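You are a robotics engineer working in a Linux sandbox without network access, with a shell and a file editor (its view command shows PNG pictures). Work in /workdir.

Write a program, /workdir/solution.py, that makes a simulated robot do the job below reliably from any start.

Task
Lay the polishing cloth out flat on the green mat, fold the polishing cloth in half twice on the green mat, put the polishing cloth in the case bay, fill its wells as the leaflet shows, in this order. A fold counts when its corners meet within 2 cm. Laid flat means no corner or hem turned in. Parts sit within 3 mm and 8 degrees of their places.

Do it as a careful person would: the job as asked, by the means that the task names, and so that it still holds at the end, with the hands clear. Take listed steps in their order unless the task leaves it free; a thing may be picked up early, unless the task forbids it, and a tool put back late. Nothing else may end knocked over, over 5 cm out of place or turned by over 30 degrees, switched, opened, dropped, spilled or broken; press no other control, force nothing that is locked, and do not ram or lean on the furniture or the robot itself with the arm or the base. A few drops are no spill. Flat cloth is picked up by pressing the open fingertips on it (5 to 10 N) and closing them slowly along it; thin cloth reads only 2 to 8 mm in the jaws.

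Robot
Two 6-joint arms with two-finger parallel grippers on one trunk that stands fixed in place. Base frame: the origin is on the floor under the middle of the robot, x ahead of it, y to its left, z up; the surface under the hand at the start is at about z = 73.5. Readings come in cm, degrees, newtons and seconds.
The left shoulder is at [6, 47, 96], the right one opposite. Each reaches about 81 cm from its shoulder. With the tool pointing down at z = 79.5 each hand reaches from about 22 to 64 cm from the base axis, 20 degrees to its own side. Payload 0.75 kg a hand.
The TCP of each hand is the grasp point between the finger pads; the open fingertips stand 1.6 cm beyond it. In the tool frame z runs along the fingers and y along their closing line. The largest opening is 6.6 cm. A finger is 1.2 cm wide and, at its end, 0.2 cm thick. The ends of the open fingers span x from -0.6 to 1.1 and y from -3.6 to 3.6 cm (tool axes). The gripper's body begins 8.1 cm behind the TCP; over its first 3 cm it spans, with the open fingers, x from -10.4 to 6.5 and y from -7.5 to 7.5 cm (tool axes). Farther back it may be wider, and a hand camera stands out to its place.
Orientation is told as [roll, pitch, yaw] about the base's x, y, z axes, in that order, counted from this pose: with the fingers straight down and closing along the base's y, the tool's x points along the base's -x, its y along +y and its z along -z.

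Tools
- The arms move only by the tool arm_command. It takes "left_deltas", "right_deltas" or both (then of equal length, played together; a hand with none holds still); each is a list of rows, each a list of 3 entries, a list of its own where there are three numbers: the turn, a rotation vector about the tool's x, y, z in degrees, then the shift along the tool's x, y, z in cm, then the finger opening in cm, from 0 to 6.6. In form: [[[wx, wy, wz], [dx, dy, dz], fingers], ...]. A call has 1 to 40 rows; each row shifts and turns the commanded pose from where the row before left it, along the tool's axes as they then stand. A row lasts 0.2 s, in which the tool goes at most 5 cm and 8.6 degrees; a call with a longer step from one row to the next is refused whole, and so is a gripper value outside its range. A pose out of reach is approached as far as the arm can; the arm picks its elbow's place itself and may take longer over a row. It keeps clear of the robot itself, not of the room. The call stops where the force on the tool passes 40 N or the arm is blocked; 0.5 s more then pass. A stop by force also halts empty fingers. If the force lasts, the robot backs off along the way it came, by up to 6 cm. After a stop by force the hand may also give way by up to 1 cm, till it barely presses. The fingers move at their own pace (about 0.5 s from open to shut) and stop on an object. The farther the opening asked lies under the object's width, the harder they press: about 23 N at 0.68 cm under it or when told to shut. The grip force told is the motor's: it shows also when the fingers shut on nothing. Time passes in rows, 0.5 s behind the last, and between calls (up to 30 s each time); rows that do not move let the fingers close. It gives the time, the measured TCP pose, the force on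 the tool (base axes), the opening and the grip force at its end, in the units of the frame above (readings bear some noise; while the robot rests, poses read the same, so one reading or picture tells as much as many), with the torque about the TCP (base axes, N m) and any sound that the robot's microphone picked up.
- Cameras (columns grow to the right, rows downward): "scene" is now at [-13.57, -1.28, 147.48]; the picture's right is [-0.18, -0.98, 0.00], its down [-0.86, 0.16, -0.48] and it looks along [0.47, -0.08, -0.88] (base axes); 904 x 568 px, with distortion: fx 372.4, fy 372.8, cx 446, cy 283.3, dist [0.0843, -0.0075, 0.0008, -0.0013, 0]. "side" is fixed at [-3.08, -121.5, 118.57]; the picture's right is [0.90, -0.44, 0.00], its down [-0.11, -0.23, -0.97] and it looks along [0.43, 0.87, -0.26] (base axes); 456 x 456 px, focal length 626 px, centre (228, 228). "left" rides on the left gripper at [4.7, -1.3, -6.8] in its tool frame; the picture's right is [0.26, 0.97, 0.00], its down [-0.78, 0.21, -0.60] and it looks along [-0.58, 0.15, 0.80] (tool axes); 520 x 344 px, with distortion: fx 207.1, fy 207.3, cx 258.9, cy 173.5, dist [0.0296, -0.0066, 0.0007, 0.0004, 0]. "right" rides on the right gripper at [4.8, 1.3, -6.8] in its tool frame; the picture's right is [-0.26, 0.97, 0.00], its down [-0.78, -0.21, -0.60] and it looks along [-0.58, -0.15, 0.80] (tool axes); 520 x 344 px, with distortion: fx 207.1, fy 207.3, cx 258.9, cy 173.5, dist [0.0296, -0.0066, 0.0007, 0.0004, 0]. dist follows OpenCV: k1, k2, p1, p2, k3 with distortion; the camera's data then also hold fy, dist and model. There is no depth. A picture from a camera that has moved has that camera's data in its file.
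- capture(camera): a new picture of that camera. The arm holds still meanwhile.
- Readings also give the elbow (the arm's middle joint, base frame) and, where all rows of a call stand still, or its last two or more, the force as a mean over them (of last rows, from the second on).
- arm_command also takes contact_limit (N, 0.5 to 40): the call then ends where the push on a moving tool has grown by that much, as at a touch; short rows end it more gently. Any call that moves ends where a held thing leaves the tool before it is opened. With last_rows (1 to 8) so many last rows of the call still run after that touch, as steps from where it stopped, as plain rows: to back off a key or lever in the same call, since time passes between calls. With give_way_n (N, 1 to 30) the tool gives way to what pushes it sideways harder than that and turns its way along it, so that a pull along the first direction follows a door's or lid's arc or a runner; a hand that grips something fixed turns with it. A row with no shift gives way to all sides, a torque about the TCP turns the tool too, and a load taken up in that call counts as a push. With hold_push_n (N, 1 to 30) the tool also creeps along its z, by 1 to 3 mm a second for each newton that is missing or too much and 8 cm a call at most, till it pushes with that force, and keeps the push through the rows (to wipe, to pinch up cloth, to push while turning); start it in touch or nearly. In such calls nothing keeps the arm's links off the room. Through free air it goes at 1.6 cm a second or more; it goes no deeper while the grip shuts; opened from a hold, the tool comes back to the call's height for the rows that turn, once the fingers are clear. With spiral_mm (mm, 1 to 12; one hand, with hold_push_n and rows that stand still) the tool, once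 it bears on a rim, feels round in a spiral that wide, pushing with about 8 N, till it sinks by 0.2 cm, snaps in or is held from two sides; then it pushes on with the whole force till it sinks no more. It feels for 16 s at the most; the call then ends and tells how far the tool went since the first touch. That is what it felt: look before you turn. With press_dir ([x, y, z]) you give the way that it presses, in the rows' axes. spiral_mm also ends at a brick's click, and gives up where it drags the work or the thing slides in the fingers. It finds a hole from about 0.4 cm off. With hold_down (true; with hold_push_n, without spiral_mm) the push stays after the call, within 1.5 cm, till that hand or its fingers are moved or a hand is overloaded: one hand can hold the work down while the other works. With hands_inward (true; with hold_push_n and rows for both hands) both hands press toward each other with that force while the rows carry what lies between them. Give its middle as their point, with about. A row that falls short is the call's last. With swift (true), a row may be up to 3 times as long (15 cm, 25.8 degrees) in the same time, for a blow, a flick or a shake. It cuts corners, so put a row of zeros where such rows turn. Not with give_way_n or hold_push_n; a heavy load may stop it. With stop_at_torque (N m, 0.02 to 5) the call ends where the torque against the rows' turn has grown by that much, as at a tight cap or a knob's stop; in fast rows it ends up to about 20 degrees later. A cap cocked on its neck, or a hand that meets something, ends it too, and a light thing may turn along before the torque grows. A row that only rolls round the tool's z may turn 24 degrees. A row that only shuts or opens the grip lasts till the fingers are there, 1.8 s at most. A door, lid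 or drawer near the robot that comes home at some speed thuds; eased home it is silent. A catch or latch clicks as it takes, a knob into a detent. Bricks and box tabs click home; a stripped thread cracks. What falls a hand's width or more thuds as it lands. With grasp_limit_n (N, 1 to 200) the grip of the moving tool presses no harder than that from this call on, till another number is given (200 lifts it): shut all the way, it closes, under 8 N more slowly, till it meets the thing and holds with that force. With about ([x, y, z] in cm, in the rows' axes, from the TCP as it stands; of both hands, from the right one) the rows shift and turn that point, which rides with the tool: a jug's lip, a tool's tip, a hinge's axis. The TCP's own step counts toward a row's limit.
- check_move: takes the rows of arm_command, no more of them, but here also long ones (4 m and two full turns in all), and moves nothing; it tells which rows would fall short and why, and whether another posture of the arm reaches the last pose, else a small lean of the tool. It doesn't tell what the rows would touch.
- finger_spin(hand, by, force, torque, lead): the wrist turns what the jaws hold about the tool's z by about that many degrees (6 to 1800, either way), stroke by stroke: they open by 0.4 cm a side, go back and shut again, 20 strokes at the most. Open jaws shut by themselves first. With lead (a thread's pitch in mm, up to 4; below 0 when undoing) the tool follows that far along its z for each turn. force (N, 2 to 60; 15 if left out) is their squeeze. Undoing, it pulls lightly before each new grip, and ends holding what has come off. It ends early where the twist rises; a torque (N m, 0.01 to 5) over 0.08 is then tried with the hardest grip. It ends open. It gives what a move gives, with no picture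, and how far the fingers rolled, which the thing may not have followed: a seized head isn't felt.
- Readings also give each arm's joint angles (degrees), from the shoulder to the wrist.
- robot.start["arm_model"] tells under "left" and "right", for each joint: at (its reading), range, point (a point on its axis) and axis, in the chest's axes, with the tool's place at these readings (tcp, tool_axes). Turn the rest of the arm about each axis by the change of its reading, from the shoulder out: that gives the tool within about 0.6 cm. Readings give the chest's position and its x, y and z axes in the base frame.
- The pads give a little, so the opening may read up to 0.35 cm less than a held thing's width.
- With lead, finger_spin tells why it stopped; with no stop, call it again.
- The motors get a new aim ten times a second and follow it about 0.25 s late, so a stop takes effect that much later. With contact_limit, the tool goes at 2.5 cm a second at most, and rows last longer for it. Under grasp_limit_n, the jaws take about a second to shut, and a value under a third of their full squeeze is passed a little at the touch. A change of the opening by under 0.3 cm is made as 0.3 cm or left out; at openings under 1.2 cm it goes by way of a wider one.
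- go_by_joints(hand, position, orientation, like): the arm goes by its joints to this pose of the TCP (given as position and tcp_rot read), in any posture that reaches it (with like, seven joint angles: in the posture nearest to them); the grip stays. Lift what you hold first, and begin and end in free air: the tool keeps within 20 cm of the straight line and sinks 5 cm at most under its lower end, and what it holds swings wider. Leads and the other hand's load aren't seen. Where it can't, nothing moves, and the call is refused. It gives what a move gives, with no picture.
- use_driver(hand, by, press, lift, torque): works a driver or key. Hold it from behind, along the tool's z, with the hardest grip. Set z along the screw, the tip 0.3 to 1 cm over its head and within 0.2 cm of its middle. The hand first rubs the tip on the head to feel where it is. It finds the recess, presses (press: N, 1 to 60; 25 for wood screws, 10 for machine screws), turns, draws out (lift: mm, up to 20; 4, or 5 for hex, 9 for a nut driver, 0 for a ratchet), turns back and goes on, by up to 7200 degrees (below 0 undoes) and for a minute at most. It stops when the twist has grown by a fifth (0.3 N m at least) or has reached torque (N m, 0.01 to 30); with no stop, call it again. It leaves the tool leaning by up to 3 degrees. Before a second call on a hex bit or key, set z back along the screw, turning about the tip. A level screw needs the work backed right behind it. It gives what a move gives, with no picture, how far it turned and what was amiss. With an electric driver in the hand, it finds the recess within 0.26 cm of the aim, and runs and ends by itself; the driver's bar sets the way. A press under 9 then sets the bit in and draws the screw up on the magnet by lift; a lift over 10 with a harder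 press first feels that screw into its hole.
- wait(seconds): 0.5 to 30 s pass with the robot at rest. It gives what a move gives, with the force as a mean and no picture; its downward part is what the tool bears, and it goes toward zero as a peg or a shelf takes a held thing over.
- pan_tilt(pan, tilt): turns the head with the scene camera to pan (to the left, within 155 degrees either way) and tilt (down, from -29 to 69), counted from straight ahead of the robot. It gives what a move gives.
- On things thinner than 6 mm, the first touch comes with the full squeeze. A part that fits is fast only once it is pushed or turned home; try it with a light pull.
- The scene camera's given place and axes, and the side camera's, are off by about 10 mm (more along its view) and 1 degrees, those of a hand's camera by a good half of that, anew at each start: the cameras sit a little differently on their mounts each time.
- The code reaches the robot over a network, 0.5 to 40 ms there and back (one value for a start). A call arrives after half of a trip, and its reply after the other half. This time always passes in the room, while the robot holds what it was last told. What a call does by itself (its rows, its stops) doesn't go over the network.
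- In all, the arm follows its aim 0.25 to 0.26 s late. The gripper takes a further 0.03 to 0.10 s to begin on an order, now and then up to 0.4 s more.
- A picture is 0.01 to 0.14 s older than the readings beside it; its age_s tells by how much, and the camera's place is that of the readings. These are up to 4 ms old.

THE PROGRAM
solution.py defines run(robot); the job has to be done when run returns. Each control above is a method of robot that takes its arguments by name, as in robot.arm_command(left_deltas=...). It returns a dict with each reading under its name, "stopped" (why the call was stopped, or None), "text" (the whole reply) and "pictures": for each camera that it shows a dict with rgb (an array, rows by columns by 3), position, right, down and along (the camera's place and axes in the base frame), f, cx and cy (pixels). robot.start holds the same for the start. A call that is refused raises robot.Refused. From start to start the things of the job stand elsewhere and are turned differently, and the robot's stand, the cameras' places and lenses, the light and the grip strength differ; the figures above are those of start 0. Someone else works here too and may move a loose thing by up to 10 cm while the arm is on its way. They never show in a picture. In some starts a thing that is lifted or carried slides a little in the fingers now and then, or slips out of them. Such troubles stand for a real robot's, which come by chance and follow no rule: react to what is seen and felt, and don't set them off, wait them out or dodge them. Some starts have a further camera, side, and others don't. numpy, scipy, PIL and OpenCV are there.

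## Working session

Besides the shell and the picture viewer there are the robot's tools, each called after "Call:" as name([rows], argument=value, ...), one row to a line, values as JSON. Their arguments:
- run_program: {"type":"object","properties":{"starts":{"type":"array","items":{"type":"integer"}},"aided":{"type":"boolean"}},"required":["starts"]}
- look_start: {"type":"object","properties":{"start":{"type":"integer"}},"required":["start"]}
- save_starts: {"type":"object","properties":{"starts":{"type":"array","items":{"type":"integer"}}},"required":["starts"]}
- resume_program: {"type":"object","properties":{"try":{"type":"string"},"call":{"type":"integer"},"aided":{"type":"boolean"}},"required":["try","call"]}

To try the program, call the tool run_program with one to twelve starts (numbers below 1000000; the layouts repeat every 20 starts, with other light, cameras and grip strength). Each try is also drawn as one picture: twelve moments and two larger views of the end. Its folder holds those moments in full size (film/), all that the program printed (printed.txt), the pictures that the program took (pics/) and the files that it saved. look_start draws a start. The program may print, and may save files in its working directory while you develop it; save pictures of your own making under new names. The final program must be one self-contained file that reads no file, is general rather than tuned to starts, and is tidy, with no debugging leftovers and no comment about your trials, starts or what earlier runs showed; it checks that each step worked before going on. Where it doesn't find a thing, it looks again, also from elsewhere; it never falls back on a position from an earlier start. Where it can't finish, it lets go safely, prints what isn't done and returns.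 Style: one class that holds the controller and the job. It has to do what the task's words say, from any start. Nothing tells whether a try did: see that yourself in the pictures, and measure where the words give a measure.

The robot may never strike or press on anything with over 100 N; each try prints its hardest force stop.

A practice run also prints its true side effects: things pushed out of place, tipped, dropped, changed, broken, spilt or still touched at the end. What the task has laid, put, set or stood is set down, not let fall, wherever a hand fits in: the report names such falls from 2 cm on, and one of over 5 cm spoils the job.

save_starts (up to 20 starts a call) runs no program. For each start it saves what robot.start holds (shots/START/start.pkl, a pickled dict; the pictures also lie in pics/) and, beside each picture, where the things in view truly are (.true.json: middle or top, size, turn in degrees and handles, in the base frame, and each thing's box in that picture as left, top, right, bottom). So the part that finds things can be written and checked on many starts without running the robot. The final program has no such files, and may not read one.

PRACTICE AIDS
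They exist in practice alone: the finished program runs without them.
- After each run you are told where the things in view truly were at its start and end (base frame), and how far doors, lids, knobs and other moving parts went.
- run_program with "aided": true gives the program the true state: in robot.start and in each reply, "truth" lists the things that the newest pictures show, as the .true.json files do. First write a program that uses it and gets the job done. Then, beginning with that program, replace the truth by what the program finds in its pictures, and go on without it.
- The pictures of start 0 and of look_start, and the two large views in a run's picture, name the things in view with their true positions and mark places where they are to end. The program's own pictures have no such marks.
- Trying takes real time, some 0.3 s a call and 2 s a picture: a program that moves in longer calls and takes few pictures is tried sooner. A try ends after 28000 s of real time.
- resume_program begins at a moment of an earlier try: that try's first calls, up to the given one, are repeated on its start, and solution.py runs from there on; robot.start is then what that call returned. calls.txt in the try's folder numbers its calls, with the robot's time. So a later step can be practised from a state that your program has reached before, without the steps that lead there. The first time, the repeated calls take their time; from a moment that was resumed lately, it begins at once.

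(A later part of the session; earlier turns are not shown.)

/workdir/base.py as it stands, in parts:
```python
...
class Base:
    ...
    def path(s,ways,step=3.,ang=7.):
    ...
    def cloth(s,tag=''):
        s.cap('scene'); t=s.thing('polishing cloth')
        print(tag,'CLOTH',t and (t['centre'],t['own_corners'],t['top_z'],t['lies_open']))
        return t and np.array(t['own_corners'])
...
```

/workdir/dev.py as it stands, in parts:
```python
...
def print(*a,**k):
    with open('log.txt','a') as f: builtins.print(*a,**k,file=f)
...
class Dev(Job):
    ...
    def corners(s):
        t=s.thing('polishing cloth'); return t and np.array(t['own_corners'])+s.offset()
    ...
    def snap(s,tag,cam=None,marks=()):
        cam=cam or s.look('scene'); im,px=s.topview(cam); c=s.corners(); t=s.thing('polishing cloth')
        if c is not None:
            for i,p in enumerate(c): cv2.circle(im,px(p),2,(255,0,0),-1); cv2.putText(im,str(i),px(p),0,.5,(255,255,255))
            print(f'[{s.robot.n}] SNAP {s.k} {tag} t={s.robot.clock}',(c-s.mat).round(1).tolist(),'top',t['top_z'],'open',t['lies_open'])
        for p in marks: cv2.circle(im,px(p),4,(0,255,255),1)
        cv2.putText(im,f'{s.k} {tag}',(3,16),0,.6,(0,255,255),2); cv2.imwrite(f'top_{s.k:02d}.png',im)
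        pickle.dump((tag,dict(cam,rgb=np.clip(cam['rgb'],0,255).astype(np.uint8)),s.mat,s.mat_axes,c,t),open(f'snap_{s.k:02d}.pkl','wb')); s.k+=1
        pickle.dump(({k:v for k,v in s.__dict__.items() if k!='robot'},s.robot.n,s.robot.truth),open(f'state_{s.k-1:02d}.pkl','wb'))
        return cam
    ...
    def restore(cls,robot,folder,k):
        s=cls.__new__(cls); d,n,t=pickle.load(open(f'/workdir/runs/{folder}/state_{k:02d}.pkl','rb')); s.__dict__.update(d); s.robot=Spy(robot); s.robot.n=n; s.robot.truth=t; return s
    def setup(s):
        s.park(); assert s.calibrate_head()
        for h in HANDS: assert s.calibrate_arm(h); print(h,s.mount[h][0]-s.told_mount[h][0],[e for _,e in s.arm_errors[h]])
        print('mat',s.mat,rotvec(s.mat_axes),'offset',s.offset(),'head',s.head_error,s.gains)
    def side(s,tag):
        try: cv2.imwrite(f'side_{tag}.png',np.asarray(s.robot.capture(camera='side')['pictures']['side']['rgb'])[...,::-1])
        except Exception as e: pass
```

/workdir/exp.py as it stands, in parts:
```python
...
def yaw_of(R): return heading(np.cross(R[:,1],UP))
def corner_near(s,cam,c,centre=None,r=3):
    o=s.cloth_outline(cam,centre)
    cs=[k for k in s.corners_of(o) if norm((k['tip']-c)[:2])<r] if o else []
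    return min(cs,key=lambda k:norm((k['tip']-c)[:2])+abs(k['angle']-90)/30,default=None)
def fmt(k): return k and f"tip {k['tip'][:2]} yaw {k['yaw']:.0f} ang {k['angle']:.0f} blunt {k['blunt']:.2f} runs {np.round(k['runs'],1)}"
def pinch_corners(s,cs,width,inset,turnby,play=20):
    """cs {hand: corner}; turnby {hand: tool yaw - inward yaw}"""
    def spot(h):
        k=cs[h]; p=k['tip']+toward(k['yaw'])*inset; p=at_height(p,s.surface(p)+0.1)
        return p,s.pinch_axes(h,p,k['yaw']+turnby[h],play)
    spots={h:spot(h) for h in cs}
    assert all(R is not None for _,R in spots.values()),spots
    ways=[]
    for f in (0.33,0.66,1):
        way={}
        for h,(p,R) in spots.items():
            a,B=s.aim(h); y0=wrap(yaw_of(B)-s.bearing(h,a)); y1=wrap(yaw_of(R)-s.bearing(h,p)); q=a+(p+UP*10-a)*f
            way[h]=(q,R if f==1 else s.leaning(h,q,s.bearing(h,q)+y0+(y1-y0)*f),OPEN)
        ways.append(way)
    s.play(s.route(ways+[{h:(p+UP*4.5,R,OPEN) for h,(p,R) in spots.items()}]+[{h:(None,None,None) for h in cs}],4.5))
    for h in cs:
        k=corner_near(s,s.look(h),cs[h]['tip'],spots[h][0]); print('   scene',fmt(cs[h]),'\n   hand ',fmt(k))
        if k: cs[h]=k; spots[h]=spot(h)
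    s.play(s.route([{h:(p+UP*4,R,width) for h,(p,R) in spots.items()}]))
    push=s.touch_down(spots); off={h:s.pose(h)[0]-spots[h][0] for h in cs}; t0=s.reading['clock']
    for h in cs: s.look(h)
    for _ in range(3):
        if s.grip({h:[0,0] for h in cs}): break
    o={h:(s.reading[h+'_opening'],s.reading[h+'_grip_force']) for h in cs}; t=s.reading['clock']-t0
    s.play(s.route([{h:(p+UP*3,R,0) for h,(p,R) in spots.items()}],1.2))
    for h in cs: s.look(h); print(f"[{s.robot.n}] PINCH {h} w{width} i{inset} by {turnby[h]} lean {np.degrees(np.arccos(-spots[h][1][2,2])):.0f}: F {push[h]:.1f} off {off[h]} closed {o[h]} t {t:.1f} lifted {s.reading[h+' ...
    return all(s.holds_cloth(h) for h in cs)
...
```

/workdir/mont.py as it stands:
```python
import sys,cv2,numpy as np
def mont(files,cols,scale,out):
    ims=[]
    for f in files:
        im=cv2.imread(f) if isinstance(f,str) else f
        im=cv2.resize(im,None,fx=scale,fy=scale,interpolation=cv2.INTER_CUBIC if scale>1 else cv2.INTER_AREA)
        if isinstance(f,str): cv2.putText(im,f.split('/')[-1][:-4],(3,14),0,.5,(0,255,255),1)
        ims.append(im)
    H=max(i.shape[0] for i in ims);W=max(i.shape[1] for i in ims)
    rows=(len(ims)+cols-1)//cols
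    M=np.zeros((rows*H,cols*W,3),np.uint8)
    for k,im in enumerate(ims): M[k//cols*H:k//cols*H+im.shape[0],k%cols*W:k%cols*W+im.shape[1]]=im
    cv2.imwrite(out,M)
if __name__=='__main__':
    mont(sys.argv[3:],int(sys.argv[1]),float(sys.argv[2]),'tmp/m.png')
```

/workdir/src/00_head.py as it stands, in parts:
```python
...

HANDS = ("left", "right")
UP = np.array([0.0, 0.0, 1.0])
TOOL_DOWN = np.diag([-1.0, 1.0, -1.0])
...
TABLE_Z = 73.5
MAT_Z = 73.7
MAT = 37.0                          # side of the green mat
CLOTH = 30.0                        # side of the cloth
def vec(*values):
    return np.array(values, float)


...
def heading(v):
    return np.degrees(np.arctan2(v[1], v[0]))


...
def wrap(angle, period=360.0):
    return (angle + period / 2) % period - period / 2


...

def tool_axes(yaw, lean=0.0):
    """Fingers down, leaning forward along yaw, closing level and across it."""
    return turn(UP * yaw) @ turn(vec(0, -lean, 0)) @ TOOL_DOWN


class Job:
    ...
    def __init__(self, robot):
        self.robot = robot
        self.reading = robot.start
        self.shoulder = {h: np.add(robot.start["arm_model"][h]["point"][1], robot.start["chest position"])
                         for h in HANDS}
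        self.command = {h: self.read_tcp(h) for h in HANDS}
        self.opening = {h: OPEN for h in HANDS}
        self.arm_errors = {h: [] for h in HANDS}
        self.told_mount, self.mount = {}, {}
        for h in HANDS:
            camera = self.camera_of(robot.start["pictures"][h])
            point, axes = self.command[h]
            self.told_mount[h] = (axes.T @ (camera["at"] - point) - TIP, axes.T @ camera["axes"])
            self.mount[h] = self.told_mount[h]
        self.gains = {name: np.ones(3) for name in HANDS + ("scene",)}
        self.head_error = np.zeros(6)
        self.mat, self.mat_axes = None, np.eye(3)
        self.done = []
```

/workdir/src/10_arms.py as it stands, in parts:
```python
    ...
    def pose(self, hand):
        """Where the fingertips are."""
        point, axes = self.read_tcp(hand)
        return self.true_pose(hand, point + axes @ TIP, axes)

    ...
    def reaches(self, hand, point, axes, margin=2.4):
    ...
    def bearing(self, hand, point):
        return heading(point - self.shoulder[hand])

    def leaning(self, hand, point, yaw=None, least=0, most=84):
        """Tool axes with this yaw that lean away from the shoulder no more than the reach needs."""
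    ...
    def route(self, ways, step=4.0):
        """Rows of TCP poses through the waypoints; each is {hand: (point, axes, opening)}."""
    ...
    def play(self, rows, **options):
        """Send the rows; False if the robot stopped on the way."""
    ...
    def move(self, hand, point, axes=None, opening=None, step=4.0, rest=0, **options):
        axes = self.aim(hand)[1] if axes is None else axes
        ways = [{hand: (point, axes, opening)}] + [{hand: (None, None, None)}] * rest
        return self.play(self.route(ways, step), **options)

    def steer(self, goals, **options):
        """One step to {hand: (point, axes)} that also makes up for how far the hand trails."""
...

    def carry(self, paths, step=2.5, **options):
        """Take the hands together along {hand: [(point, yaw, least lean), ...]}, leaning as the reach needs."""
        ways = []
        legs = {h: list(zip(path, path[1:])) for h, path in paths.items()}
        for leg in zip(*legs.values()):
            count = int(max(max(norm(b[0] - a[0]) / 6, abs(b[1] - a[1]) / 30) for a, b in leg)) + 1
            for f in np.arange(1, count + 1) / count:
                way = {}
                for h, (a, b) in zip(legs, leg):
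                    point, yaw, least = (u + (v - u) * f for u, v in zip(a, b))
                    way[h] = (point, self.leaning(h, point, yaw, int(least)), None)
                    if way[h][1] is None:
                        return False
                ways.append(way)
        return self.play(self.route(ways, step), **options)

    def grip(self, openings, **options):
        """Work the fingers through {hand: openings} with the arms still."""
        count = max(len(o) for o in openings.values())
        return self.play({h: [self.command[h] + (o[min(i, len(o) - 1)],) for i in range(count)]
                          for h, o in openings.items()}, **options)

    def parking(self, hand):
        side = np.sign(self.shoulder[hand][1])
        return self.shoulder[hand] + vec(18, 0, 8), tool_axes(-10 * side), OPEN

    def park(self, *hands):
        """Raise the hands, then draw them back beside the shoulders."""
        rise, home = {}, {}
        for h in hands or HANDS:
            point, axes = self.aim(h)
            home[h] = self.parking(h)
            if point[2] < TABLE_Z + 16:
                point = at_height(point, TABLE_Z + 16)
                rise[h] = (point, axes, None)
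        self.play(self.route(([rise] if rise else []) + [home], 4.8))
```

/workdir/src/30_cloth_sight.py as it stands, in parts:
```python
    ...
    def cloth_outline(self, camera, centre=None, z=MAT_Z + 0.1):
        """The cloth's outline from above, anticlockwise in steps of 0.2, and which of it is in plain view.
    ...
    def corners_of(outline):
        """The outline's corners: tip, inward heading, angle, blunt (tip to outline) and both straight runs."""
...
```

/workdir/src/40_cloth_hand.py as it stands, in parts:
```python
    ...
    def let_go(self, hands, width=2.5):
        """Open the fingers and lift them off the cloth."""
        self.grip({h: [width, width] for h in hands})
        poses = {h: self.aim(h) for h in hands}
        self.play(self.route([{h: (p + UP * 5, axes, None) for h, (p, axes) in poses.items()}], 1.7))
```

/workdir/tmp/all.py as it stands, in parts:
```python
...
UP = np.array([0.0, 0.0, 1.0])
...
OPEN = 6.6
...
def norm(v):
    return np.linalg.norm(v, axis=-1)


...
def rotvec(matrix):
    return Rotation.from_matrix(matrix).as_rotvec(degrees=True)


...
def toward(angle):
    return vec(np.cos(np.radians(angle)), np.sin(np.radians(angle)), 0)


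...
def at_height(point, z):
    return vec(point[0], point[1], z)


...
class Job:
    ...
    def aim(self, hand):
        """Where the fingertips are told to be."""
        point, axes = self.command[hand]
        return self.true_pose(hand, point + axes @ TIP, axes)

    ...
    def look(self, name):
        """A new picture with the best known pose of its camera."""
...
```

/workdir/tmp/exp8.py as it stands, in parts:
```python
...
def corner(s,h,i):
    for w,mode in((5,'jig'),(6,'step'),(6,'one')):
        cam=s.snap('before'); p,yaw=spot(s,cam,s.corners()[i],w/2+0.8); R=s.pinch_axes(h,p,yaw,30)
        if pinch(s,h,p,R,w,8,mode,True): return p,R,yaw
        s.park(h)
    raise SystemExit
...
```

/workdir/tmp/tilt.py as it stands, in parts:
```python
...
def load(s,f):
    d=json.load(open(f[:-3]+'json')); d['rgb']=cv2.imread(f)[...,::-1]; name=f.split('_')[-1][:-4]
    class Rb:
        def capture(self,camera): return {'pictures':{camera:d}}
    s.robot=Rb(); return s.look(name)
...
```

View /workdir/tmp/m.png

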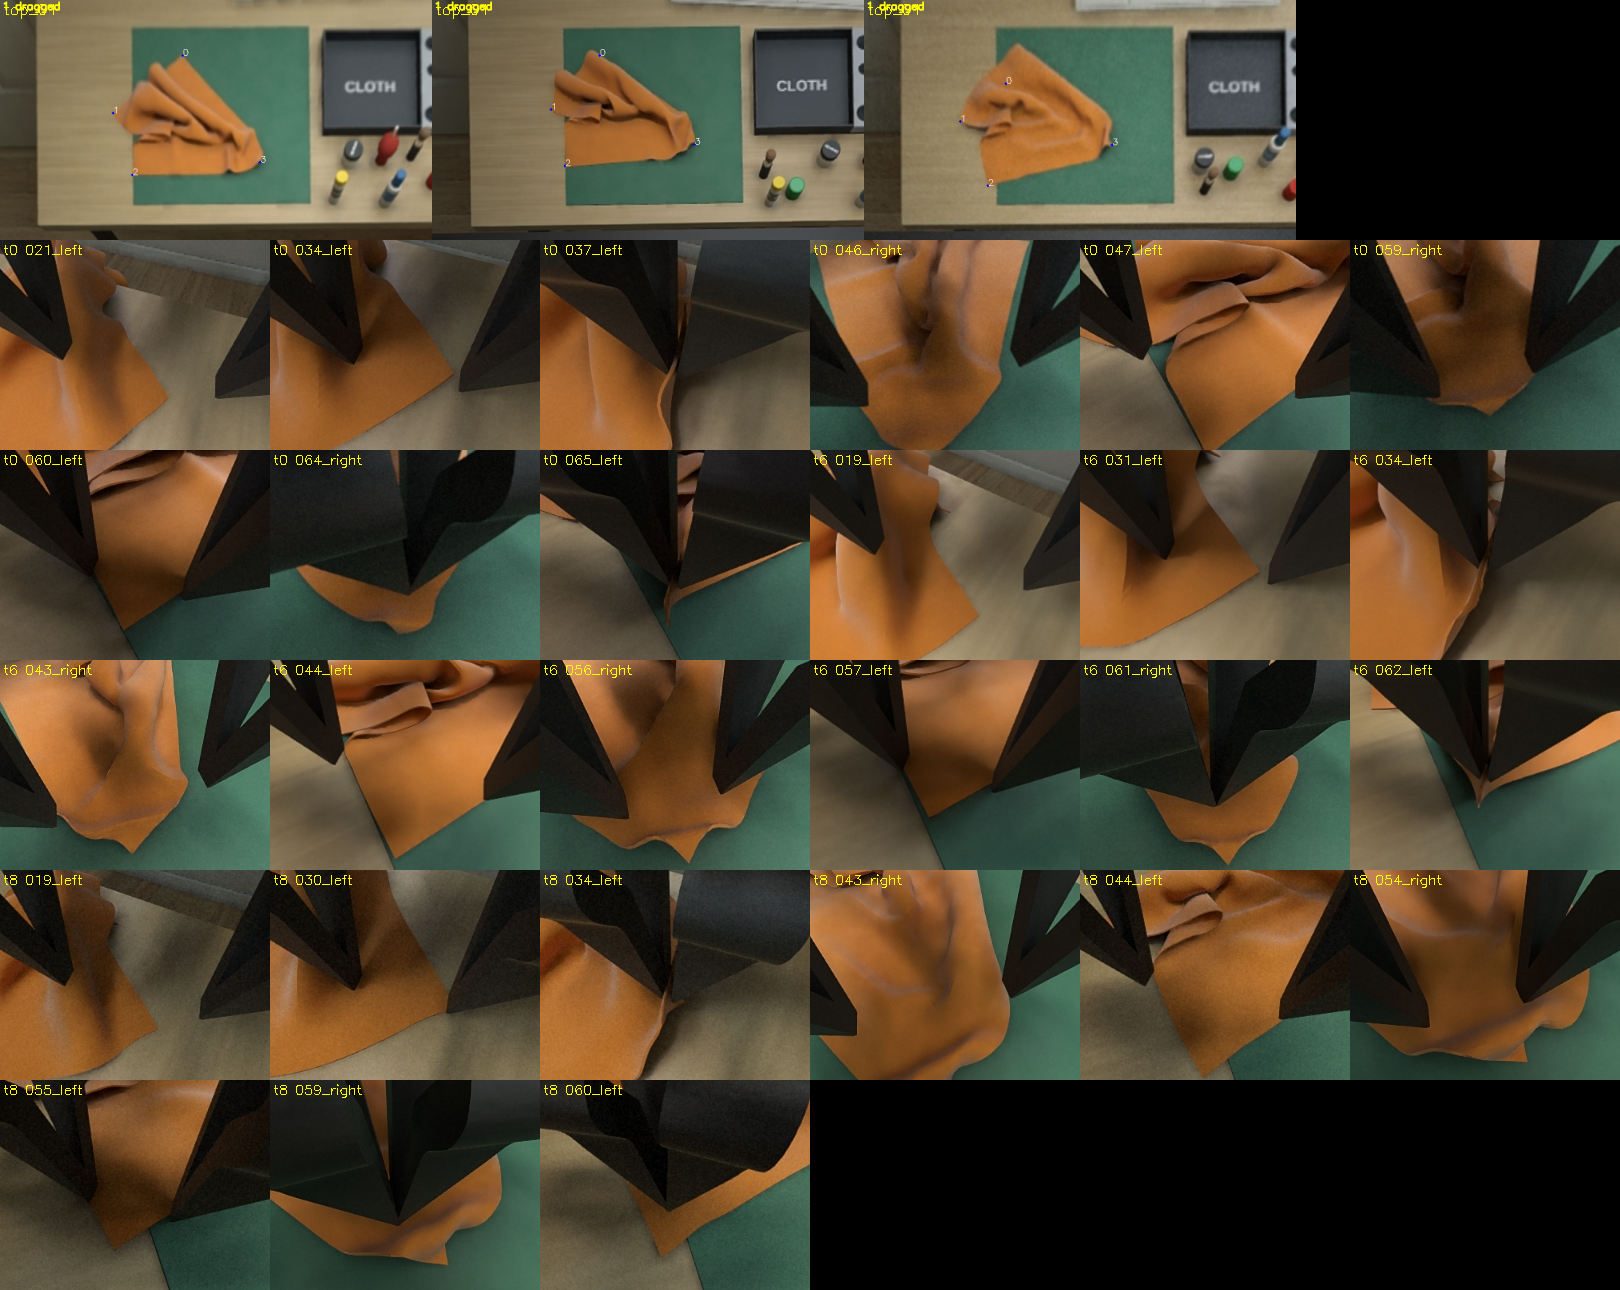

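```bash
cd /workdir && python3 -c "
import pickle;print(pickle.load(open('runs/011_start0/state_01.pkl','rb'))[1])" 2>&1 | tail -1; grep SNAP runs/011_start0/log.txt | cut -c1-40; cat > solution.py <<'E'
import sys; sys.path.insert(0,'/workdir')
from exp import *
from dev import print
import exp
def run(robot):
    s=Dev.restore(robot,'011_start0',1); h='left'
    k=corner_near(s,s.look('scene'),s.corners()[2])
    # move the corner onto the mat and turn it a little
    for n,(w,i,by,rel) in enumerate([(5,1.7,0,0),(5,1.7,0,1),(4,1.2,0,0),(4,1.2,0,1),(5.5,2.2,0,0),(5.5,2.2,0,1),(3.5,0.8,0,0),(3.5,0.8,0,1),(3,0.4,90,1),(3,0.4,90,0),(3.5,0.8,90,1),(3.5,0.8,90,2.5),(4,1.3,90,2.5),(4,1.3,90,1)]):
        cs={h:k}; ok=pinch_corners(s,cs,w,i,{h:by}); k=cs[h]
        a,B=s.aim(h)
        if ok:
            s.move(h,a+UP*5,B); q=at_height(a-toward(k['yaw'])*0.3,73.2+rel*1.0+(rel>0)*0.3); s.move(h,q+UP*2,B); s.move(h,q,B,step=1)
        s.let_go([h],w); s.move(h,at_height(a,79),B,OPEN,rest=1)
        k2=corner_near(s,s.look(h),k['tip'],k['tip']); print('  AFTER',n,rel,fmt(k2))
        if k2: k=k2
    s.park(); s.snap('end')
E
python3 - <<'E'
s=open('/workdir/exp.py').read()
s=s.replace("    ways=[]\n    for f in (0.33,0.66,1):","    ways=[]\n    for f in (0.33,0.66,1) if any(norm(s.aim(h)[0]-spots[h][0])>9 or norm(rotvec(s.aim(h)[1].T@spots[h][1]))>30 for h in cs) else ():")
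s=s.replace("; print('   scene',fmt(cs[h]),'\\n   hand ',fmt(k))","")
open('/workdir/exp.py','w').write(s)
E
```

```text
37
[16] SNAP 0 start t=22.1 [[4.9, 39.3, -1
[37] SNAP 1 dragged t=47.4 [[12.5, 7.9, 
```

Call:
resume_program(try="011_start0", call=37, aided=true)

```text
start 0: the program ran to its end; ended at 296 s after 294 calls; force stops 0; side effects: none; picture: runs/012_start0/film.png
truly, at the start (base frame, cm): polishing cloth middle [51.6, 38.3, 74.9], its own corners [[55.9, 45.3, 72.0], [48.5, 39.7, 73.6], [42.5, 30.1, 73.6], [62.6, 35.6, 73.6]], 27% lying open; green mat top [51.0, 6.0, 73.7], turned -90.0 degrees; case bay top [56.5, -25.0, 73.9], turned -90.0 degrees; lens spray middle [32.7, -27.9, 77.9], turned 76.0 degrees; dust blower middle [41.3, -27.2, 77.9], turned -83.0 degrees; swab tube middle [33.1, -17.2, 77.3], turned -169.0 degrees; dusting brush middle [42.0, -33.4, 77.1], turned -109.0 degrees; grease pot middle [41.3, -20.6, 75.3], turned 159.0 degrees; colour filter middle [36.6, -38.0, 75.1], turned -121.0 degrees; colour filter middle [49.2, -49.6, 75.1], turned 172.0 degrees; optics care case middle [56.5, -30.0, 74.7], turned -90.0 degrees; narrow copper plate middle [37.0, -49.5, 74.9], turned -90.0 degrees; wide copper plate middle [37.0, -54.5, 74.9], turned -90.0 degrees; plate rest middle [37.0, -58.5, 74.1], turned 0.0 degrees; wide copper plate middle [37.0, -61.3, 74.9], turned -90.0 degrees; lower cell frame middle [47.0, -60.0, 74.1], turned -90.0 degrees
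truly, at the end (base frame, cm): polishing cloth middle [45.6, 18.9, 74.8], its own corners [[61.6, 11.5, 73.8], [52.1, 28.6, 73.6], [37.7, 30.8, 73.9], [34.1, 13.1, 73.8]], 48% lying open; green mat top [51.0, 6.0, 73.7], turned -90.0 degrees; case bay top [56.5, -25.0, 73.9], turned -90.0 degrees; lens spray middle [32.7, -27.9, 77.9], turned 76.0 degrees; dust blower middle [41.3, -27.2, 77.9], turned -83.0 degrees; swab tube middle [33.1, -17.2, 77.3], turned -169.0 degrees; dusting brush middle [42.0, -33.4, 77.1], turned -109.0 degrees; grease pot middle [41.3, -20.6, 75.3], turned 159.0 degrees; colour filter middle [36.6, -38.0, 75.1], turned -121.0 degrees; colour filter middle [49.2, -49.6, 75.1], turned 172.0 degrees; narrow copper plate middle [37.0, -49.5, 74.9], turned -90.0 degrees; wide copper plate middle [37.0, -54.5, 74.9], turned -90.0 degrees; plate rest middle [37.0, -58.5, 74.1], turned 0.0 degrees; wide copper plate middle [37.0, -61.3, 74.9], turned -90.0 degrees; narrow copper plate middle [37.0, -66.7, 74.9], turned -90.0 degrees; lower cell frame middle [47.0, -60.0, 74.1], turned -90.0 degrees
```

```bash
cd /workdir && cat runs/012_start0/log.txt | cut -c1-150; python3 - <<'E'
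import glob,cv2
from mont import mont
f=sorted(glob.glob('runs/012_start0/pics/*_left.png')); f=[x for x in f if int(x.split('/')[-1][:3])>0]
n=len(f)%4; f=f[-56:]
ims=[]
for k,x in enumerate(f):
    if k%4==0: continue
    im=cv2.imread(x)[(20 if k%4==3 else 70):,170:360][:170][::-1,::-1].copy(); cv2.putText(im,str(k//4),(3,14),0,.45,(0,255,255)); ims.append(im)
mont(ims,9,1,'tmp/h.png')
E
```

```text
[52] PINCH left w5 i1.7 by 0 lean 0: F 7.2 off [-0.08  0.06 -0.13] closed (0.19, 5.0) t 1.2 lifted (0.19, 4.9)
  AFTER 0 0 tip [41.37 23.5 ] yaw -26 ang 72 blunt 0.10 runs [4.4 5. ]
[73] PINCH left w5 i1.7 by 0 lean 0: F 7.0 off [-0.26  0.16 -0.1 ] closed (3.1, 23.1) t 5.8 lifted (0.19, 23.0)
  AFTER 1 1 tip [41.18 23.53] yaw -14 ang 46 blunt 0.10 runs [4.  4.4]
[94] PINCH left w4 i1.2 by 0 lean 0: F 12.2 off [ 0.17 -0.    0.06] closed (0.26, 23.1) t 1.1 lifted (0.26, 23.1)
  AFTER 2 0 None
[115] PINCH left w4 i1.2 by 0 lean 0: F 11.0 off [-0.13  0.01  0.03] closed (0.61, 8.5) t 5.8 lifted (0.3, 22.7)
  AFTER 3 1 None
[136] PINCH left w5.5 i2.2 by 0 lean 0: F 9.2 off [0.23 0.06 0.16] closed (0.78, 13.9) t 2.2 lifted (0.42, 5.2)
  AFTER 4 0 None
[157] PINCH left w5.5 i2.2 by 0 lean 0: F 11.9 off [ 0.06 -0.09  0.3 ] closed (0.94, 21.1) t 1.9 lifted (0.85, 19.1)
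  AFTER 5 1 tip [40.23 23.02] yaw -14 ang 122 blunt 0.28 runs [4.8 5.6]
[178] PINCH left w3.5 i0.8 by 0 lean 0: F 13.7 off [-0.04  0.01  0.23] closed (0.24, 23.0) t 1.7 lifted (0.21, 23.3)
  AFTER 6 0 tip [40.45 24.69] yaw -22 ang 84 blunt 0.25 runs [0.8 4.2]
[199] PINCH left w3.5 i0.8 by 0 lean 0: F 10.6 off [-0.13  0.3  -0.  ] closed (0.16, 23.5) t 1.1 lifted (0.13, 22.9)
  AFTER 7 1 tip [41.74 27.18] yaw -35 ang 95 blunt 0.66 runs [0.8 6.2]
[220] PINCH left w3 i0.4 by 90 lean 0: F 15.5 off [ 0.24 -0.33  0.37] closed (0.0, 18.0) t 1.2 lifted (0.0, 18.0)
  AFTER 8 1 tip [41.55 24.62] yaw -17 ang 144 blunt 0.56 runs [0.8 0.8]
[238] PINCH left w3 i0.4 by 90 lean 0: F 9.7 off [-0.05 -0.02  0.2 ] closed (0.3, 23.0) t 1.2 lifted (0.3, 23.0)
  AFTER 9 0 None
[259] PINCH left w3.5 i0.8 by 90 lean 0: F 12.3 off [ 0.49 -0.02  0.18] closed (0.3, 23.5) t 1.2 lifted (0.29, 23.1)
  AFTER 10 1 None
[280] PINCH left w3.5 i0.8 by 90 lean 0: F 11.5 off [ 0.47 -0.3   0.13] closed (0.4, 5.2) t 5.8 lifted (0.34, 4.0)
  AFTER 11 2.5 tip [38.8  23.51] yaw -21 ang 145 blunt 0.13 runs [5.2 0.8]
[301] PINCH left w4 i1.3 by 90 lean 0: F 14.1 off [-0.02 -0.02  0.11] closed (0.19, 22.9) t 1.2 lifted (0.19, 23.1)
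  AFTER 12 2.5 None
[322] PINCH left w4 i1.3 by 90 lean 0: F 12.2 off [0.21 0.05 0.13] closed (1.1, 23.2) t 1.2 lifted (1.09, 22.7)
  AFTER 13 1 None
[331] SNAP 2 end t=296.4 [[10.6, 5.5, 0.1], [1.1, 22.6, -0.1], [-13.3, 24.8, 0.2], [-16.9, 7.1, 0.1]] top 78.6 open 0.48
```

View /workdir/tmp/h.png

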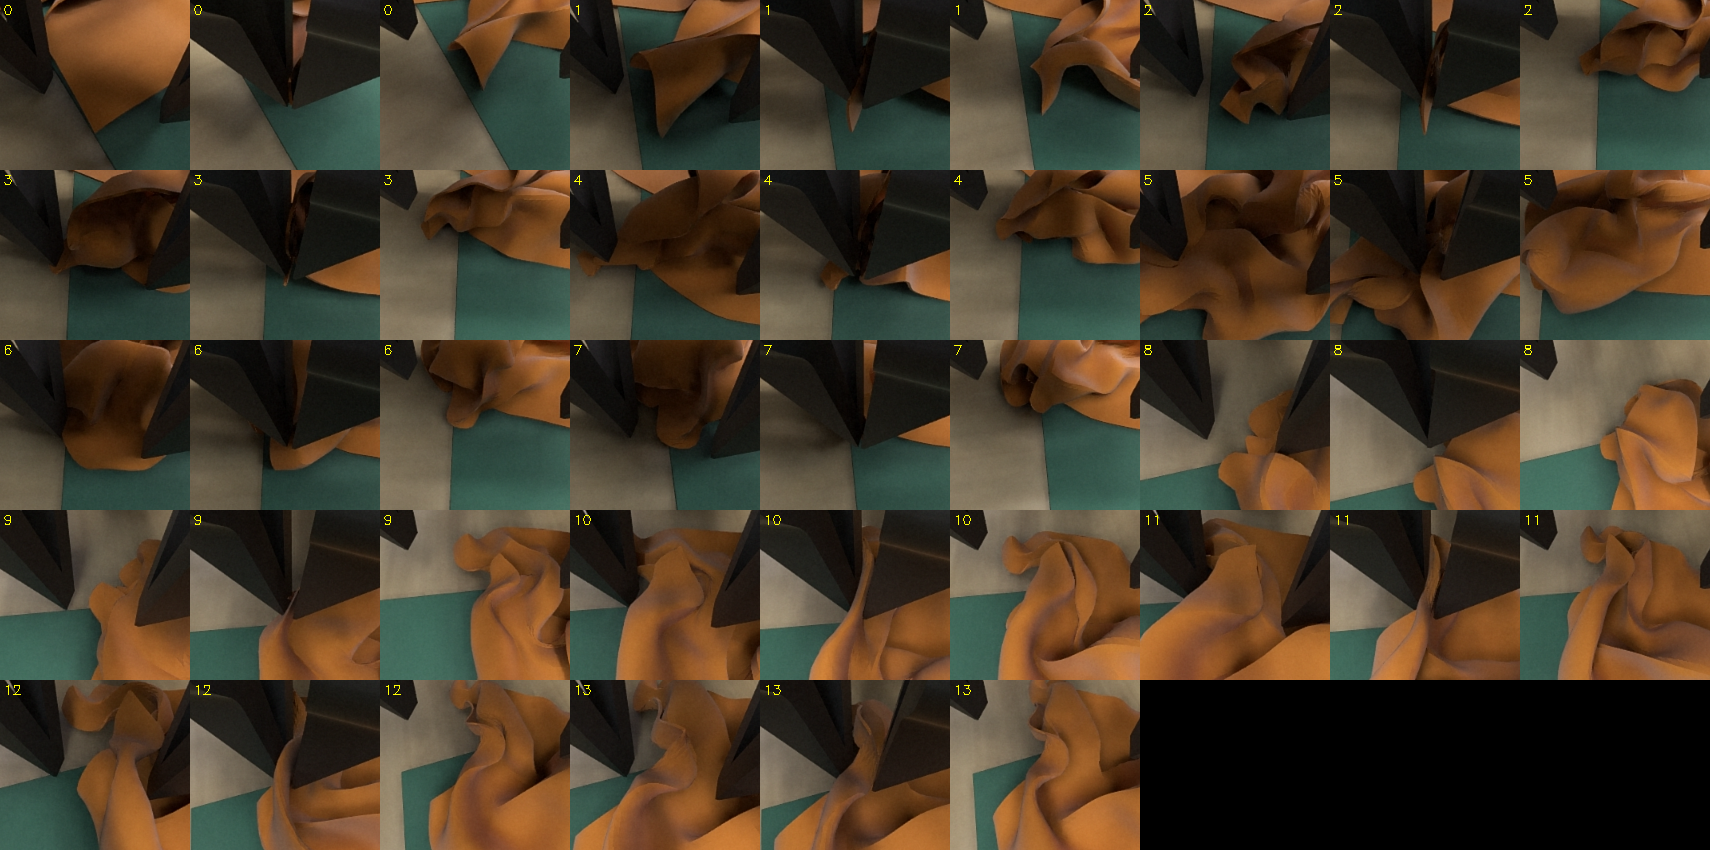

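```bash
cd /workdir && python3 - <<'E'
p='src/00_head.py'; s=open(p).read()
s=s.replace('''def tool_axes(''','''def yaw_of(axes):
    return heading(np.cross(axes[:, 1], UP))


def tool_axes(''')
s=s.replace('''        self.done = []''','''        self.grip_turn = {h: 0 for h in HANDS}
        self.done = []''')
s=s.replace('''HANDS = ("left", "right")''','''HANDS = ("left", "right")
SIDE = {"left": 1, "right": -1}''')
open(p,'w').write(s)
p='src/10_arms.py'; s=open(p).read()
a=s.index('    def carry('); b=s.index('    def grip(self')
s=s[:a]+'''    def station(self, hand, point=None, axes=None):
        """A pose, by default the present aim, as (point, yaw, least lean) with the yaw as the wrist counts it."""
        if point is None:
            point, axes = self.aim(hand)
        out = self.bearing(hand, point)
        return point, out + wrap(yaw_of(axes) - out), 0

    def ways_along(self, stations):
        """Waypoints through a list of {hand: station} that lean as the reach needs; None if out of reach."""
        ways = []
        for start, end in zip(stations, stations[1:]):
            count = int(max(max(norm(end[h][0] - start[h][0]) / 6, abs(end[h][1] - start[h][1]) / 30) for h in end)) + 1
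            for f in np.arange(1, count + 1) / count:
                ways.append({})
                for h in end:
                    point, yaw, least = (u + (v - u) * f for u, v in zip(start[h], end[h]))
                    ways[-1][h] = (point, self.leaning(h, point, yaw, int(least)), None)
                    if ways[-1][h][1] is None:
                        return None
        return ways

    def carry(self, stations, step=2.5, **options):
        """Take the hands together from where they are through a list of {hand: station}."""
        ways = self.ways_along([{h: self.station(h) for h in stations[0]}] + stations)
        return ways is not None and self.play(self.route(ways, step), **options)

    def approach(self, poses, opening):
        """Go over everything on the table to {hand: (point, axes)}."""
        start = {h: self.station(h) for h in poses}
        end = {h: self.station(h, *poses[h]) for h in poses}
        stations = [start]
        if any(norm((end[h][0] - start[h][0])[:2]) > 6 or abs(end[h][1] - start[h][1]) > 30 for h in poses):
            stations += [{h: (at_height(p, max(p[2], TRAVEL_Z)), yaw, 0) for h, (p, yaw, _) in place.items()}
                         for place in (start, end)]
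        ways = (self.ways_along(stations) or []) + [{h: poses[h] + (None,) for h in poses}]
        ways = [{h: way[h][:2] + (opening,) for h in way} for way in ways]
        return self.play(self.route(ways + [{h: (None, None, None) for h in poses}], 4.8))

'''+s[b:]
s=s.replace('''        side = np.sign(self.shoulder[hand][1])
        return self.shoulder[hand] + vec(18, 0, 8), tool_axes(-10 * side), OPEN''','''        return self.shoulder[hand] + vec(18, 0, 8), tool_axes(-10 * SIDE[hand])''')
a=s.index('    def park(self')
s=s[:a]+'''    def park(self, *hands):
        """Raise the hands, then draw them back beside the shoulders."""
        self.approach({h: self.parking(h) for h in hands or HANDS}, OPEN)
'''
open(p,'w').write(s)
p='src/00_head.py'; s=open(p).read()
s=s.replace("MAT = 37.0 ","TRAVEL_Z = 88.0                     # fingertips at this height clear all that stands on the table\nMAT = 37.0 ")
open(p,'w').write(s)
p='src/20_cams.py'; s=open(p).read()
s=s.replace("side = np.sign(self.shoulder[hand][1])","side = SIDE[hand]")
open(p,'w').write(s)
E
cat >> src/30_cloth_sight.py <<'E'

    @staticmethod
    def corner_doubt(corner):
        """How unlike a true corner of the cloth this is; under 1 it is a good one."""
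        return (abs(corner["angle"] - 88) / 25 + max(0, corner["blunt"] - 0.3) / 0.4
                + max(0, 6 - min(corner["runs"])) / 4 + max(0, 12 - max(corner["runs"])) / 20)

    def see_cloth(self):
        """The outline's points, its corners from the best on, and its area; None if no cloth shows."""
        self.park()
        outline = self.cloth_outline(self.look("scene"))
        if outline is None:
            return None
        corners = sorted(self.corners_of(outline), key=self.corner_doubt)
        return outline[0], corners, cv2.contourArea(outline[0][:, :2].astype(np.float32))

    def corner_from_hand(self, hand, corner):
        """The same corner as the hand's camera shows it, or None."""
        outline = self.cloth_outline(self.look(hand), corner["tip"])

        def unlike(other):
            return norm(other["tip"] - corner["tip"]) / 3 + abs(wrap(other["yaw"] - corner["yaw"])) / 60

        best = min(self.corners_of(outline) if outline else [], key=unlike, default=None)
        return best if best and unlike(best) < 1.3 else None
E
cat > src/40_cloth_hand.py <<'E'

    # ----------------------------------------------------- handling the cloth

    def surface(self, point):
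        return MAT_Z if np.abs((point - self.mat) @ self.mat_axes)[:2].max() < MAT / 2 else TABLE_Z

    def corner_spot(self, hand, corner, inset, skew=0):
        """Where and how to pinch a corner with level fingertips, best across its middle line; or None."""
        point = corner["tip"] + toward(corner["yaw"]) * inset
        point = at_height(point, self.surface(point))
        out = self.bearing(hand, point)
        options = []
        for change in range(-180, 180, 10):
            yaw = corner["yaw"] + skew + change
            if abs(wrap(yaw - out)) > 130:
                continue
            way = np.sign(np.cos(np.radians(yaw - out)))
            for lean in range(0, 39 if way > 0 else 31, 2):
                if self.reaches(hand, point - UP * 1.2, tool_axes(yaw, lean * way)):
                    options.append((lean / 2 + abs(wrap(change, 180)) + abs(wrap(yaw - out)) / 20, yaw, lean * way))
                    break
        return (point, tool_axes(*min(options)[1:])) if options else None

    def touch_down(self, spots):
        """Bring the fingertips down on {hand: (point, axes)} and press them on."""
        for height in (3.2, 2.4, 1.8, 1.3, 0.9, 0.6):
            self.steer({h: (point + UP * height, axes) for h, (point, axes) in spots.items()})
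        free = {h: self.reading[h + "_ft_force"][2] for h in spots}
        sink = {h: self.pose(h)[0][2] - point[2] + 0.35 for h, (point, _) in spots.items()}
        for _ in range(4):
            self.play(self.route([{h: (self.aim(h)[0] - UP * sink[h], self.aim(h)[1], None) for h in spots}], 0.6))
            sink = {h: 0.3 * (self.reading[h + "_ft_force"][2] - free[h] < 6) for h in spots}
            if not any(sink.values()):
                break

    def holds_cloth(self, hand):
        return self.opening[hand] == 0 and self.reading[hand + "_opening"] > 0.06

    def take_corners(self, corners, inset=1.1):
        """Pinch {hand: corner} and lift them a little; False if one cannot be had."""
        corners = dict(corners)
        for more, skew in ((0, 0), (0.3, 0), (0.5, 40), (0.8, -40)):
            spots = {h: self.corner_spot(h, corners[h], inset + more, skew) for h in corners if not self.holds_cloth(h)}
            if None in spots.values():
                return False
            self.approach({h: (point + UP * 4.5, axes) for h, (point, axes) in spots.items()}, OPEN)
            for h in spots:
                corners[h] = self.corner_from_hand(h, corners[h])
                spots[h] = corners[h] and self.corner_spot(h, corners[h], inset + more, skew)
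                if spots[h] is None:
                    return False
                self.grip_turn[h] = yaw_of(spots[h][1]) - corners[h]["yaw"]
            self.approach({h: (point + UP * 4, axes) for h, (point, axes) in spots.items()}, 4.6 + 2 * more)
            self.touch_down(spots)
            self.grip({h: [0, 0] for h in spots})
            self.play(self.route([{h: (point + UP * 2, axes, 0) for h, (point, axes) in spots.items()}], 0.8))
            self.grip({h: [0] for h in spots})
            self.trace("pinch", spots)
            if all(self.holds_cloth(h) for h in corners):
                return True
        return False

    def held_station(self, hand, point, inward, least=0):
        """The station at which the held corner's middle line points inward, as far as the wrist turns."""
        yaw, out = self.station(hand)[1], self.bearing(hand, point)
        return point, np.clip(yaw + wrap(inward + self.grip_turn[hand] - yaw), out - 140, out + 140), least

    def let_go(self, *hands):
        """Open the fingers and lift them off the cloth."""
        self.grip({h: [3, 3] for h in hands})
        self.play(self.route([{h: (self.aim(h)[0] + UP * 5, self.aim(h)[1], None) for h in hands}], 1.7))

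    def drag_corner(self, hand, corner, goal):
        """Draw the cloth along the table by one corner."""
        if not self.take_corners({hand: corner}):
            return False
        start = self.aim(hand)[0]
        back = heading(start - goal)
        self.carry([{hand: self.held_station(hand, at_height(goal + toward(back) * gap, z), back)}
                    for gap, z in ((6, MAT_Z + 3), (2.5, MAT_Z + 0.8), (0, MAT_Z + 0.3))])
        self.trace("dragged", [hand])
        self.let_go(hand)
        return True

    def hem_stations(self, x, y, height, span, way, least=0):
        """Both hands on a hem that lies across at x, with the cloth toward way (1 ahead, -1 behind)."""
        return {h: self.held_station(h, vec(x, y + SIDE[h] * span / 2, MAT_Z + height), -SIDE[h] * (90 - 45 * way),
                                     least) for h in HANDS}

    def hang(self, y, span, way):
        """Lift the two held corners till the cloth hangs free, and draw the hem between them straight."""
        now = {h: self.station(h) for h in HANDS}
        gap = min(norm(now["left"][0] - now["right"][0]), span - 2)
        self.carry([{h: (point + UP * 5, yaw, 0) for h, (point, yaw, _) in now.items()},
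                    self.hem_stations(self.mat[0] - 5, y, CLOTH + 3, max(gap, 20), way, 25)], 3)
        self.carry([self.hem_stations(self.mat[0] - 5, y, CLOTH + 3, span, way, 25)], 1.5)
        self.trace("hang", HANDS)
        return all(self.holds_cloth(h) for h in HANDS)

    def lay(self, start, end, y, span, way):
        """Set the hanging cloth's lower hem down at x = start and draw the rest out flat to x = end."""
        stations = [self.hem_stations(start, y, CLOTH + 2, span, way, 25),
                    self.hem_stations(start, y, CLOTH - 0.5, span, way, 25)]
        for part, height in ((0.12, CLOTH - 4), (0.5, 14), (0.8, 5), (0.93, 1.5), (1, 0.3)):
            stations.append(self.hem_stations(start + (end - start) * part, y, height, span, way))
        while len(stations) > 4 and self.ways_along(stations) is None:
            stations.pop()
        self.carry(stations[:1])
        self.carry(stations[1:], 2)
        self.trace("laid", HANDS)
        self.let_go(*HANDS)

    def trace(self, tag, hands):
        pass
E
cat >> dev.py <<'E'
    def trace(s,tag,hands):
        r=s.reading
        print(f"[{s.robot.n}] {tag} t={r['clock']}",*[f"| {h[0]} at {(s.pose(h)[0]-s.mat).round(1)} lag {(s.aim(h)[0]-s.pose(h)[0]).round(1)} yaw {yaw_of(s.pose(h)[1]):.0f} lean {np.degrees(np.arccos(-s.pose(h)[1][2,2])):.0f} F {r[h+'_ft_force']} op {r[h+'_opening']} gf {r[h+'_grip_force']}" for h in hands])
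        if tag in ('hang',): s.side(f'{s.robot.n:03d}')
    def see_cloth(s):
        s.park(); cam=s.look('scene'); look=s.look; park=s.park
        s.look=lambda n:cam; s.park=lambda:None
        try: r=super().see_cloth()
        finally: del s.look, s.park
        s.snap('see',cam,[(k['tip'],s.corner_doubt(k)) for k in r[1]] if r else ())
        if r: print('    area %.0f'%r[2],*[f"| {(k['tip']-s.mat)[:2].round(1)} y{k['yaw']:.0f} a{k['angle']:.0f} b{k['blunt']:.1f} r{k['runs'][0]:.0f},{k['runs'][1]:.0f} d{s.corner_doubt(k):.1f}" for k in r[1][:4]])
        return r
E
sed -i 's/        for p in marks: cv2.circle(im,px(p),4,(0,255,255),1)/        for p,d in marks: cv2.circle(im,px(p),5,(0,255,255) if d<1.2 else (0,0,255),1)/' dev.py
cat > solution.py <<'E'
import sys; sys.path.insert(0,'/workdir')
from dev import *
from dev import print
def near(cs,p): return min(cs,key=lambda k:norm((k['tip']-p)[:2]))
def run(robot):
    s=Dev(robot); s.setup()
    o,cs,A=s.see_cloth()
    goal=vec(np.clip(s.mat[0]-13,34,39),np.clip(s.mat[1]-13,-5,2),MAT_Z)
    if not s.drag_corner('left',near(cs,s.corners()[2]),goal): return
    o,cs,A=s.see_cloth(); c=s.corners()
    if not s.take_corners({'right':near(cs,c[2]),'left':near(cs,c[3])}): return
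    y=max(s.mat[1]-2.5,0)
    if not s.hang(y,27.5,-1): return
    s.lay(s.mat[0]-20,s.mat[0]+11,y,27.5,-1)
    o,cs,A=s.see_cloth(); c=s.corners()
    if not s.take_corners({'right':near(cs,c[1]),'left':near(cs,c[0])}): return
    y=np.clip(3,s.mat[1]-1.5,s.mat[1]+1.5)
    if not s.hang(y,28,1): return
    s.lay(s.mat[0]+15,s.mat[0]-15,y,28,1)
    s.see_cloth()
E
```

```text
(no output)
```

Call:
run_program(starts=[0,2,7], aided=true)

```text
start 0: the program ran to its end; ended at 123 s after 81 calls; force stops 0; side effects: none; picture: runs/013_start0/film.png
truly, at the start (base frame, cm): polishing cloth middle [51.6, 38.3, 74.9], its own corners [[55.9, 45.3, 72.0], [48.5, 39.7, 73.6], [42.5, 30.1, 73.6], [62.6, 35.6, 73.6]], 27% lying open; green mat top [51.0, 6.0, 73.7], turned -90.0 degrees; case bay top [56.5, -25.0, 73.9], turned -90.0 degrees; lens spray middle [32.7, -27.9, 77.9], turned 76.0 degrees; dust blower middle [41.3, -27.2, 77.9], turned -83.0 degrees; swab tube middle [33.1, -17.2, 77.3], turned -169.0 degrees; dusting brush middle [42.0, -33.4, 77.1], turned -109.0 degrees; grease pot middle [41.3, -20.6, 75.3], turned 159.0 degrees; colour filter middle [36.6, -38.0, 75.1], turned -121.0 degrees; colour filter middle [49.2, -49.6, 75.1], turned 172.0 degrees; optics care case middle [56.5, -30.0, 74.7], turned -90.0 degrees; narrow copper plate middle [37.0, -49.5, 74.9], turned -90.0 degrees; wide copper plate middle [37.0, -54.5, 74.9], turned -90.0 degrees; plate rest middle [37.0, -58.5, 74.1], turned 0.0 degrees; wide copper plate middle [37.0, -61.3, 74.9], turned -90.0 degrees; lower cell frame middle [47.0, -60.0, 74.1], turned -90.0 degrees
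truly, at the end (base frame, cm): polishing cloth middle [50.9, 4.2, 74.1], its own corners [[36.5, 19.1, 74.5], [36.0, -9.6, 74.6], [62.1, -9.5, 73.8], [64.5, 18.5, 73.8]], 92% lying open; green mat top [51.0, 6.0, 73.7], turned -90.0 degrees; case bay top [56.5, -25.0, 73.9], turned -90.0 degrees; lens spray middle [32.7, -27.9, 77.9], turned 76.0 degrees; dust blower middle [41.3, -27.2, 77.9], turned -83.0 degrees; swab tube middle [33.1, -17.2, 77.3], turned -169.0 degrees; dusting brush middle [42.0, -33.4, 77.1], turned -109.0 degrees; grease pot middle [41.3, -20.6, 75.3], turned 159.0 degrees; colour filter middle [36.6, -38.0, 75.1], turned -121.0 degrees; colour filter middle [49.2, -49.6, 75.1], turned 172.0 degrees; narrow copper plate middle [37.0, -49.5, 74.9], turned -90.0 degrees; wide copper plate middle [37.0, -54.5, 74.9], turned -90.0 degrees; plate rest middle [37.0, -58.5, 74.1], turned 0.0 degrees; wide copper plate middle [37.0, -61.3, 74.9], turned -90.0 degrees; narrow copper plate middle [37.0, -66.7, 74.9], turned -90.0 degrees; lower cell frame middle [47.0, -60.0, 74.1], turned -90.0 degrees

start 2: the program ran to its end; ended at 120 s after 79 calls; force stops 0; side effects: none; picture: runs/013_start2/film.png
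truly, at the start (base frame, cm): polishing cloth middle [46.0, 44.3, 74.4], its own corners [[39.5, 51.6, 64.7], [42.0, 45.5, 73.6], [42.3, 31.7, 73.6], [52.9, 46.0, 73.8]], 24% lying open; green mat top [46.0, 11.0, 73.7], turned -90.0 degrees; case bay top [51.5, -20.0, 73.9], turned -90.0 degrees; lens spray middle [27.3, -31.8, 77.9], turned 96.0 degrees; dust blower middle [34.7, -25.2, 77.9], turned -6.0 degrees; swab tube middle [39.6, -44.9, 77.3], turned 174.0 degrees; dusting brush middle [33.4, -31.0, 77.1], turned 93.0 degrees; grease pot middle [27.3, -12.3, 75.3], turned -8.0 degrees; colour filter middle [34.8, -18.8, 75.1], turned -117.0 degrees; colour filter middle [34.9, -37.1, 75.1], turned 33.0 degrees; optics care case middle [51.5, -25.0, 74.7], turned -90.0 degrees; narrow copper plate middle [32.0, -44.5, 74.9], turned -90.0 degrees; wide copper plate middle [32.0, -49.5, 74.9], turned -90.0 degrees; leaflet middle [77.0, -18.2, 86.8], turned -90.0 degrees; plate rest middle [32.0, -53.5, 74.1], turned 0.0 degrees
truly, at the end (base frame, cm): polishing cloth middle [45.5, 7.6, 74.0], its own corners [[30.8, 22.4, 74.4], [31.2, -5.8, 73.8], [56.1, -7.6, 73.8], [60.1, 21.4, 73.9]], 92% lying open; green mat top [46.0, 11.0, 73.7], turned -90.0 degrees; case bay top [51.5, -20.0, 73.9], turned -90.0 degrees; lens spray middle [27.3, -31.8, 77.9], turned 96.0 degrees; dust blower middle [34.7, -25.2, 77.9], turned -6.0 degrees; swab tube middle [39.6, -44.9, 77.3], turned 174.0 degrees; dusting brush middle [33.4, -31.0, 77.1], turned 93.0 degrees; grease pot middle [27.3, -12.3, 75.3], turned -8.0 degrees; colour filter middle [34.8, -18.8, 75.1], turned -117.0 degrees; colour filter middle [34.9, -37.1, 75.1], turned 33.0 degrees; wide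 copper plate middle [32.0, -49.5, 74.9], turned -90.0 degrees; narrow copper plate middle [32.0, -44.5, 74.9], turned -90.0 degrees; wide copper plate middle [32.0, -56.3, 74.9], turned -90.0 degrees; plate rest middle [32.0, -53.5, 74.1], turned 0.0 degrees; narrow copper plate middle [32.0, -61.7, 74.9], turned -90.0 degrees; lower cell frame middle [42.0, -55.0, 74.1], turned -90.0 degrees

start 7: the program ran to its end; ended at 127 s after 79 calls; force stops 0; side effects: none; picture: runs/013_start7/film.png
truly, at the start (base frame, cm): polishing cloth middle [44.8, 22.6, 75.2], its own corners [[48.9, 28.4, 74.7], [41.8, 24.7, 73.6], [36.3, 14.6, 73.8], [55.6, 21.6, 73.6]], 25% lying open; green mat top [51.0, -4.0, 73.7], turned -90.0 degrees; case bay top [56.5, -35.0, 73.9], turned -90.0 degrees; lens spray middle [33.5, -46.0, 77.9], turned -143.0 degrees; dust blower middle [41.6, -35.1, 77.9], turned -109.0 degrees; swab tube middle [30.6, -26.1, 77.3], turned -20.0 degrees; dusting brush middle [32.9, -50.8, 77.1], turned 14.0 degrees; grease pot middle [36.7, -27.6, 75.3], turned 53.0 degrees; colour filter middle [40.0, -41.1, 75.1], turned -78.0 degrees; colour filter middle [34.5, -39.5, 75.1], turned -114.0 degrees; optics care case middle [56.5, -40.0, 74.7], turned -90.0 degrees; narrow copper plate middle [37.0, -59.5, 74.9], turned -90.0 degrees; wide copper plate middle [37.0, -64.5, 74.9], turned -90.0 degrees; plate rest middle [37.0, -68.5, 74.1], turned 0.0 degrees
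truly, at the end (base frame, cm): polishing cloth middle [48.9, -2.5, 74.3], its own corners [[34.9, 11.8, 74.3], [36.9, -14.7, 74.3], [59.6, -17.2, 73.8], [61.0, 12.3, 73.8]], 83% lying open; green mat top [51.0, -4.0, 73.7], turned -90.0 degrees; case bay top [56.5, -35.0, 73.9], turned -90.0 degrees; lens spray middle [33.5, -46.0, 77.9], turned -143.0 degrees; dust blower middle [41.6, -35.1, 77.9], turned -109.0 degrees; swab tube middle [30.6, -26.1, 77.3], turned -20.0 degrees; dusting brush middle [32.9, -50.8, 77.1], turned 14.0 degrees; grease pot middle [36.7, -27.6, 75.3], turned 53.0 degrees; colour filter middle [40.0, -41.1, 75.1], turned -78.0 degrees; colour filter middle [34.5, -39.5, 75.1], turned -114.0 degrees; narrow copper plate middle [37.0, -59.5, 74.9], turned -90.0 degrees; wide copper plate middle [37.0, -64.5, 74.9], turned -90.0 degrees; plate rest middle [37.0, -68.5, 74.1], turned 0.0 degrees; wide copper plate middle [37.0, -71.3, 74.9], turned -90.0 degrees
```

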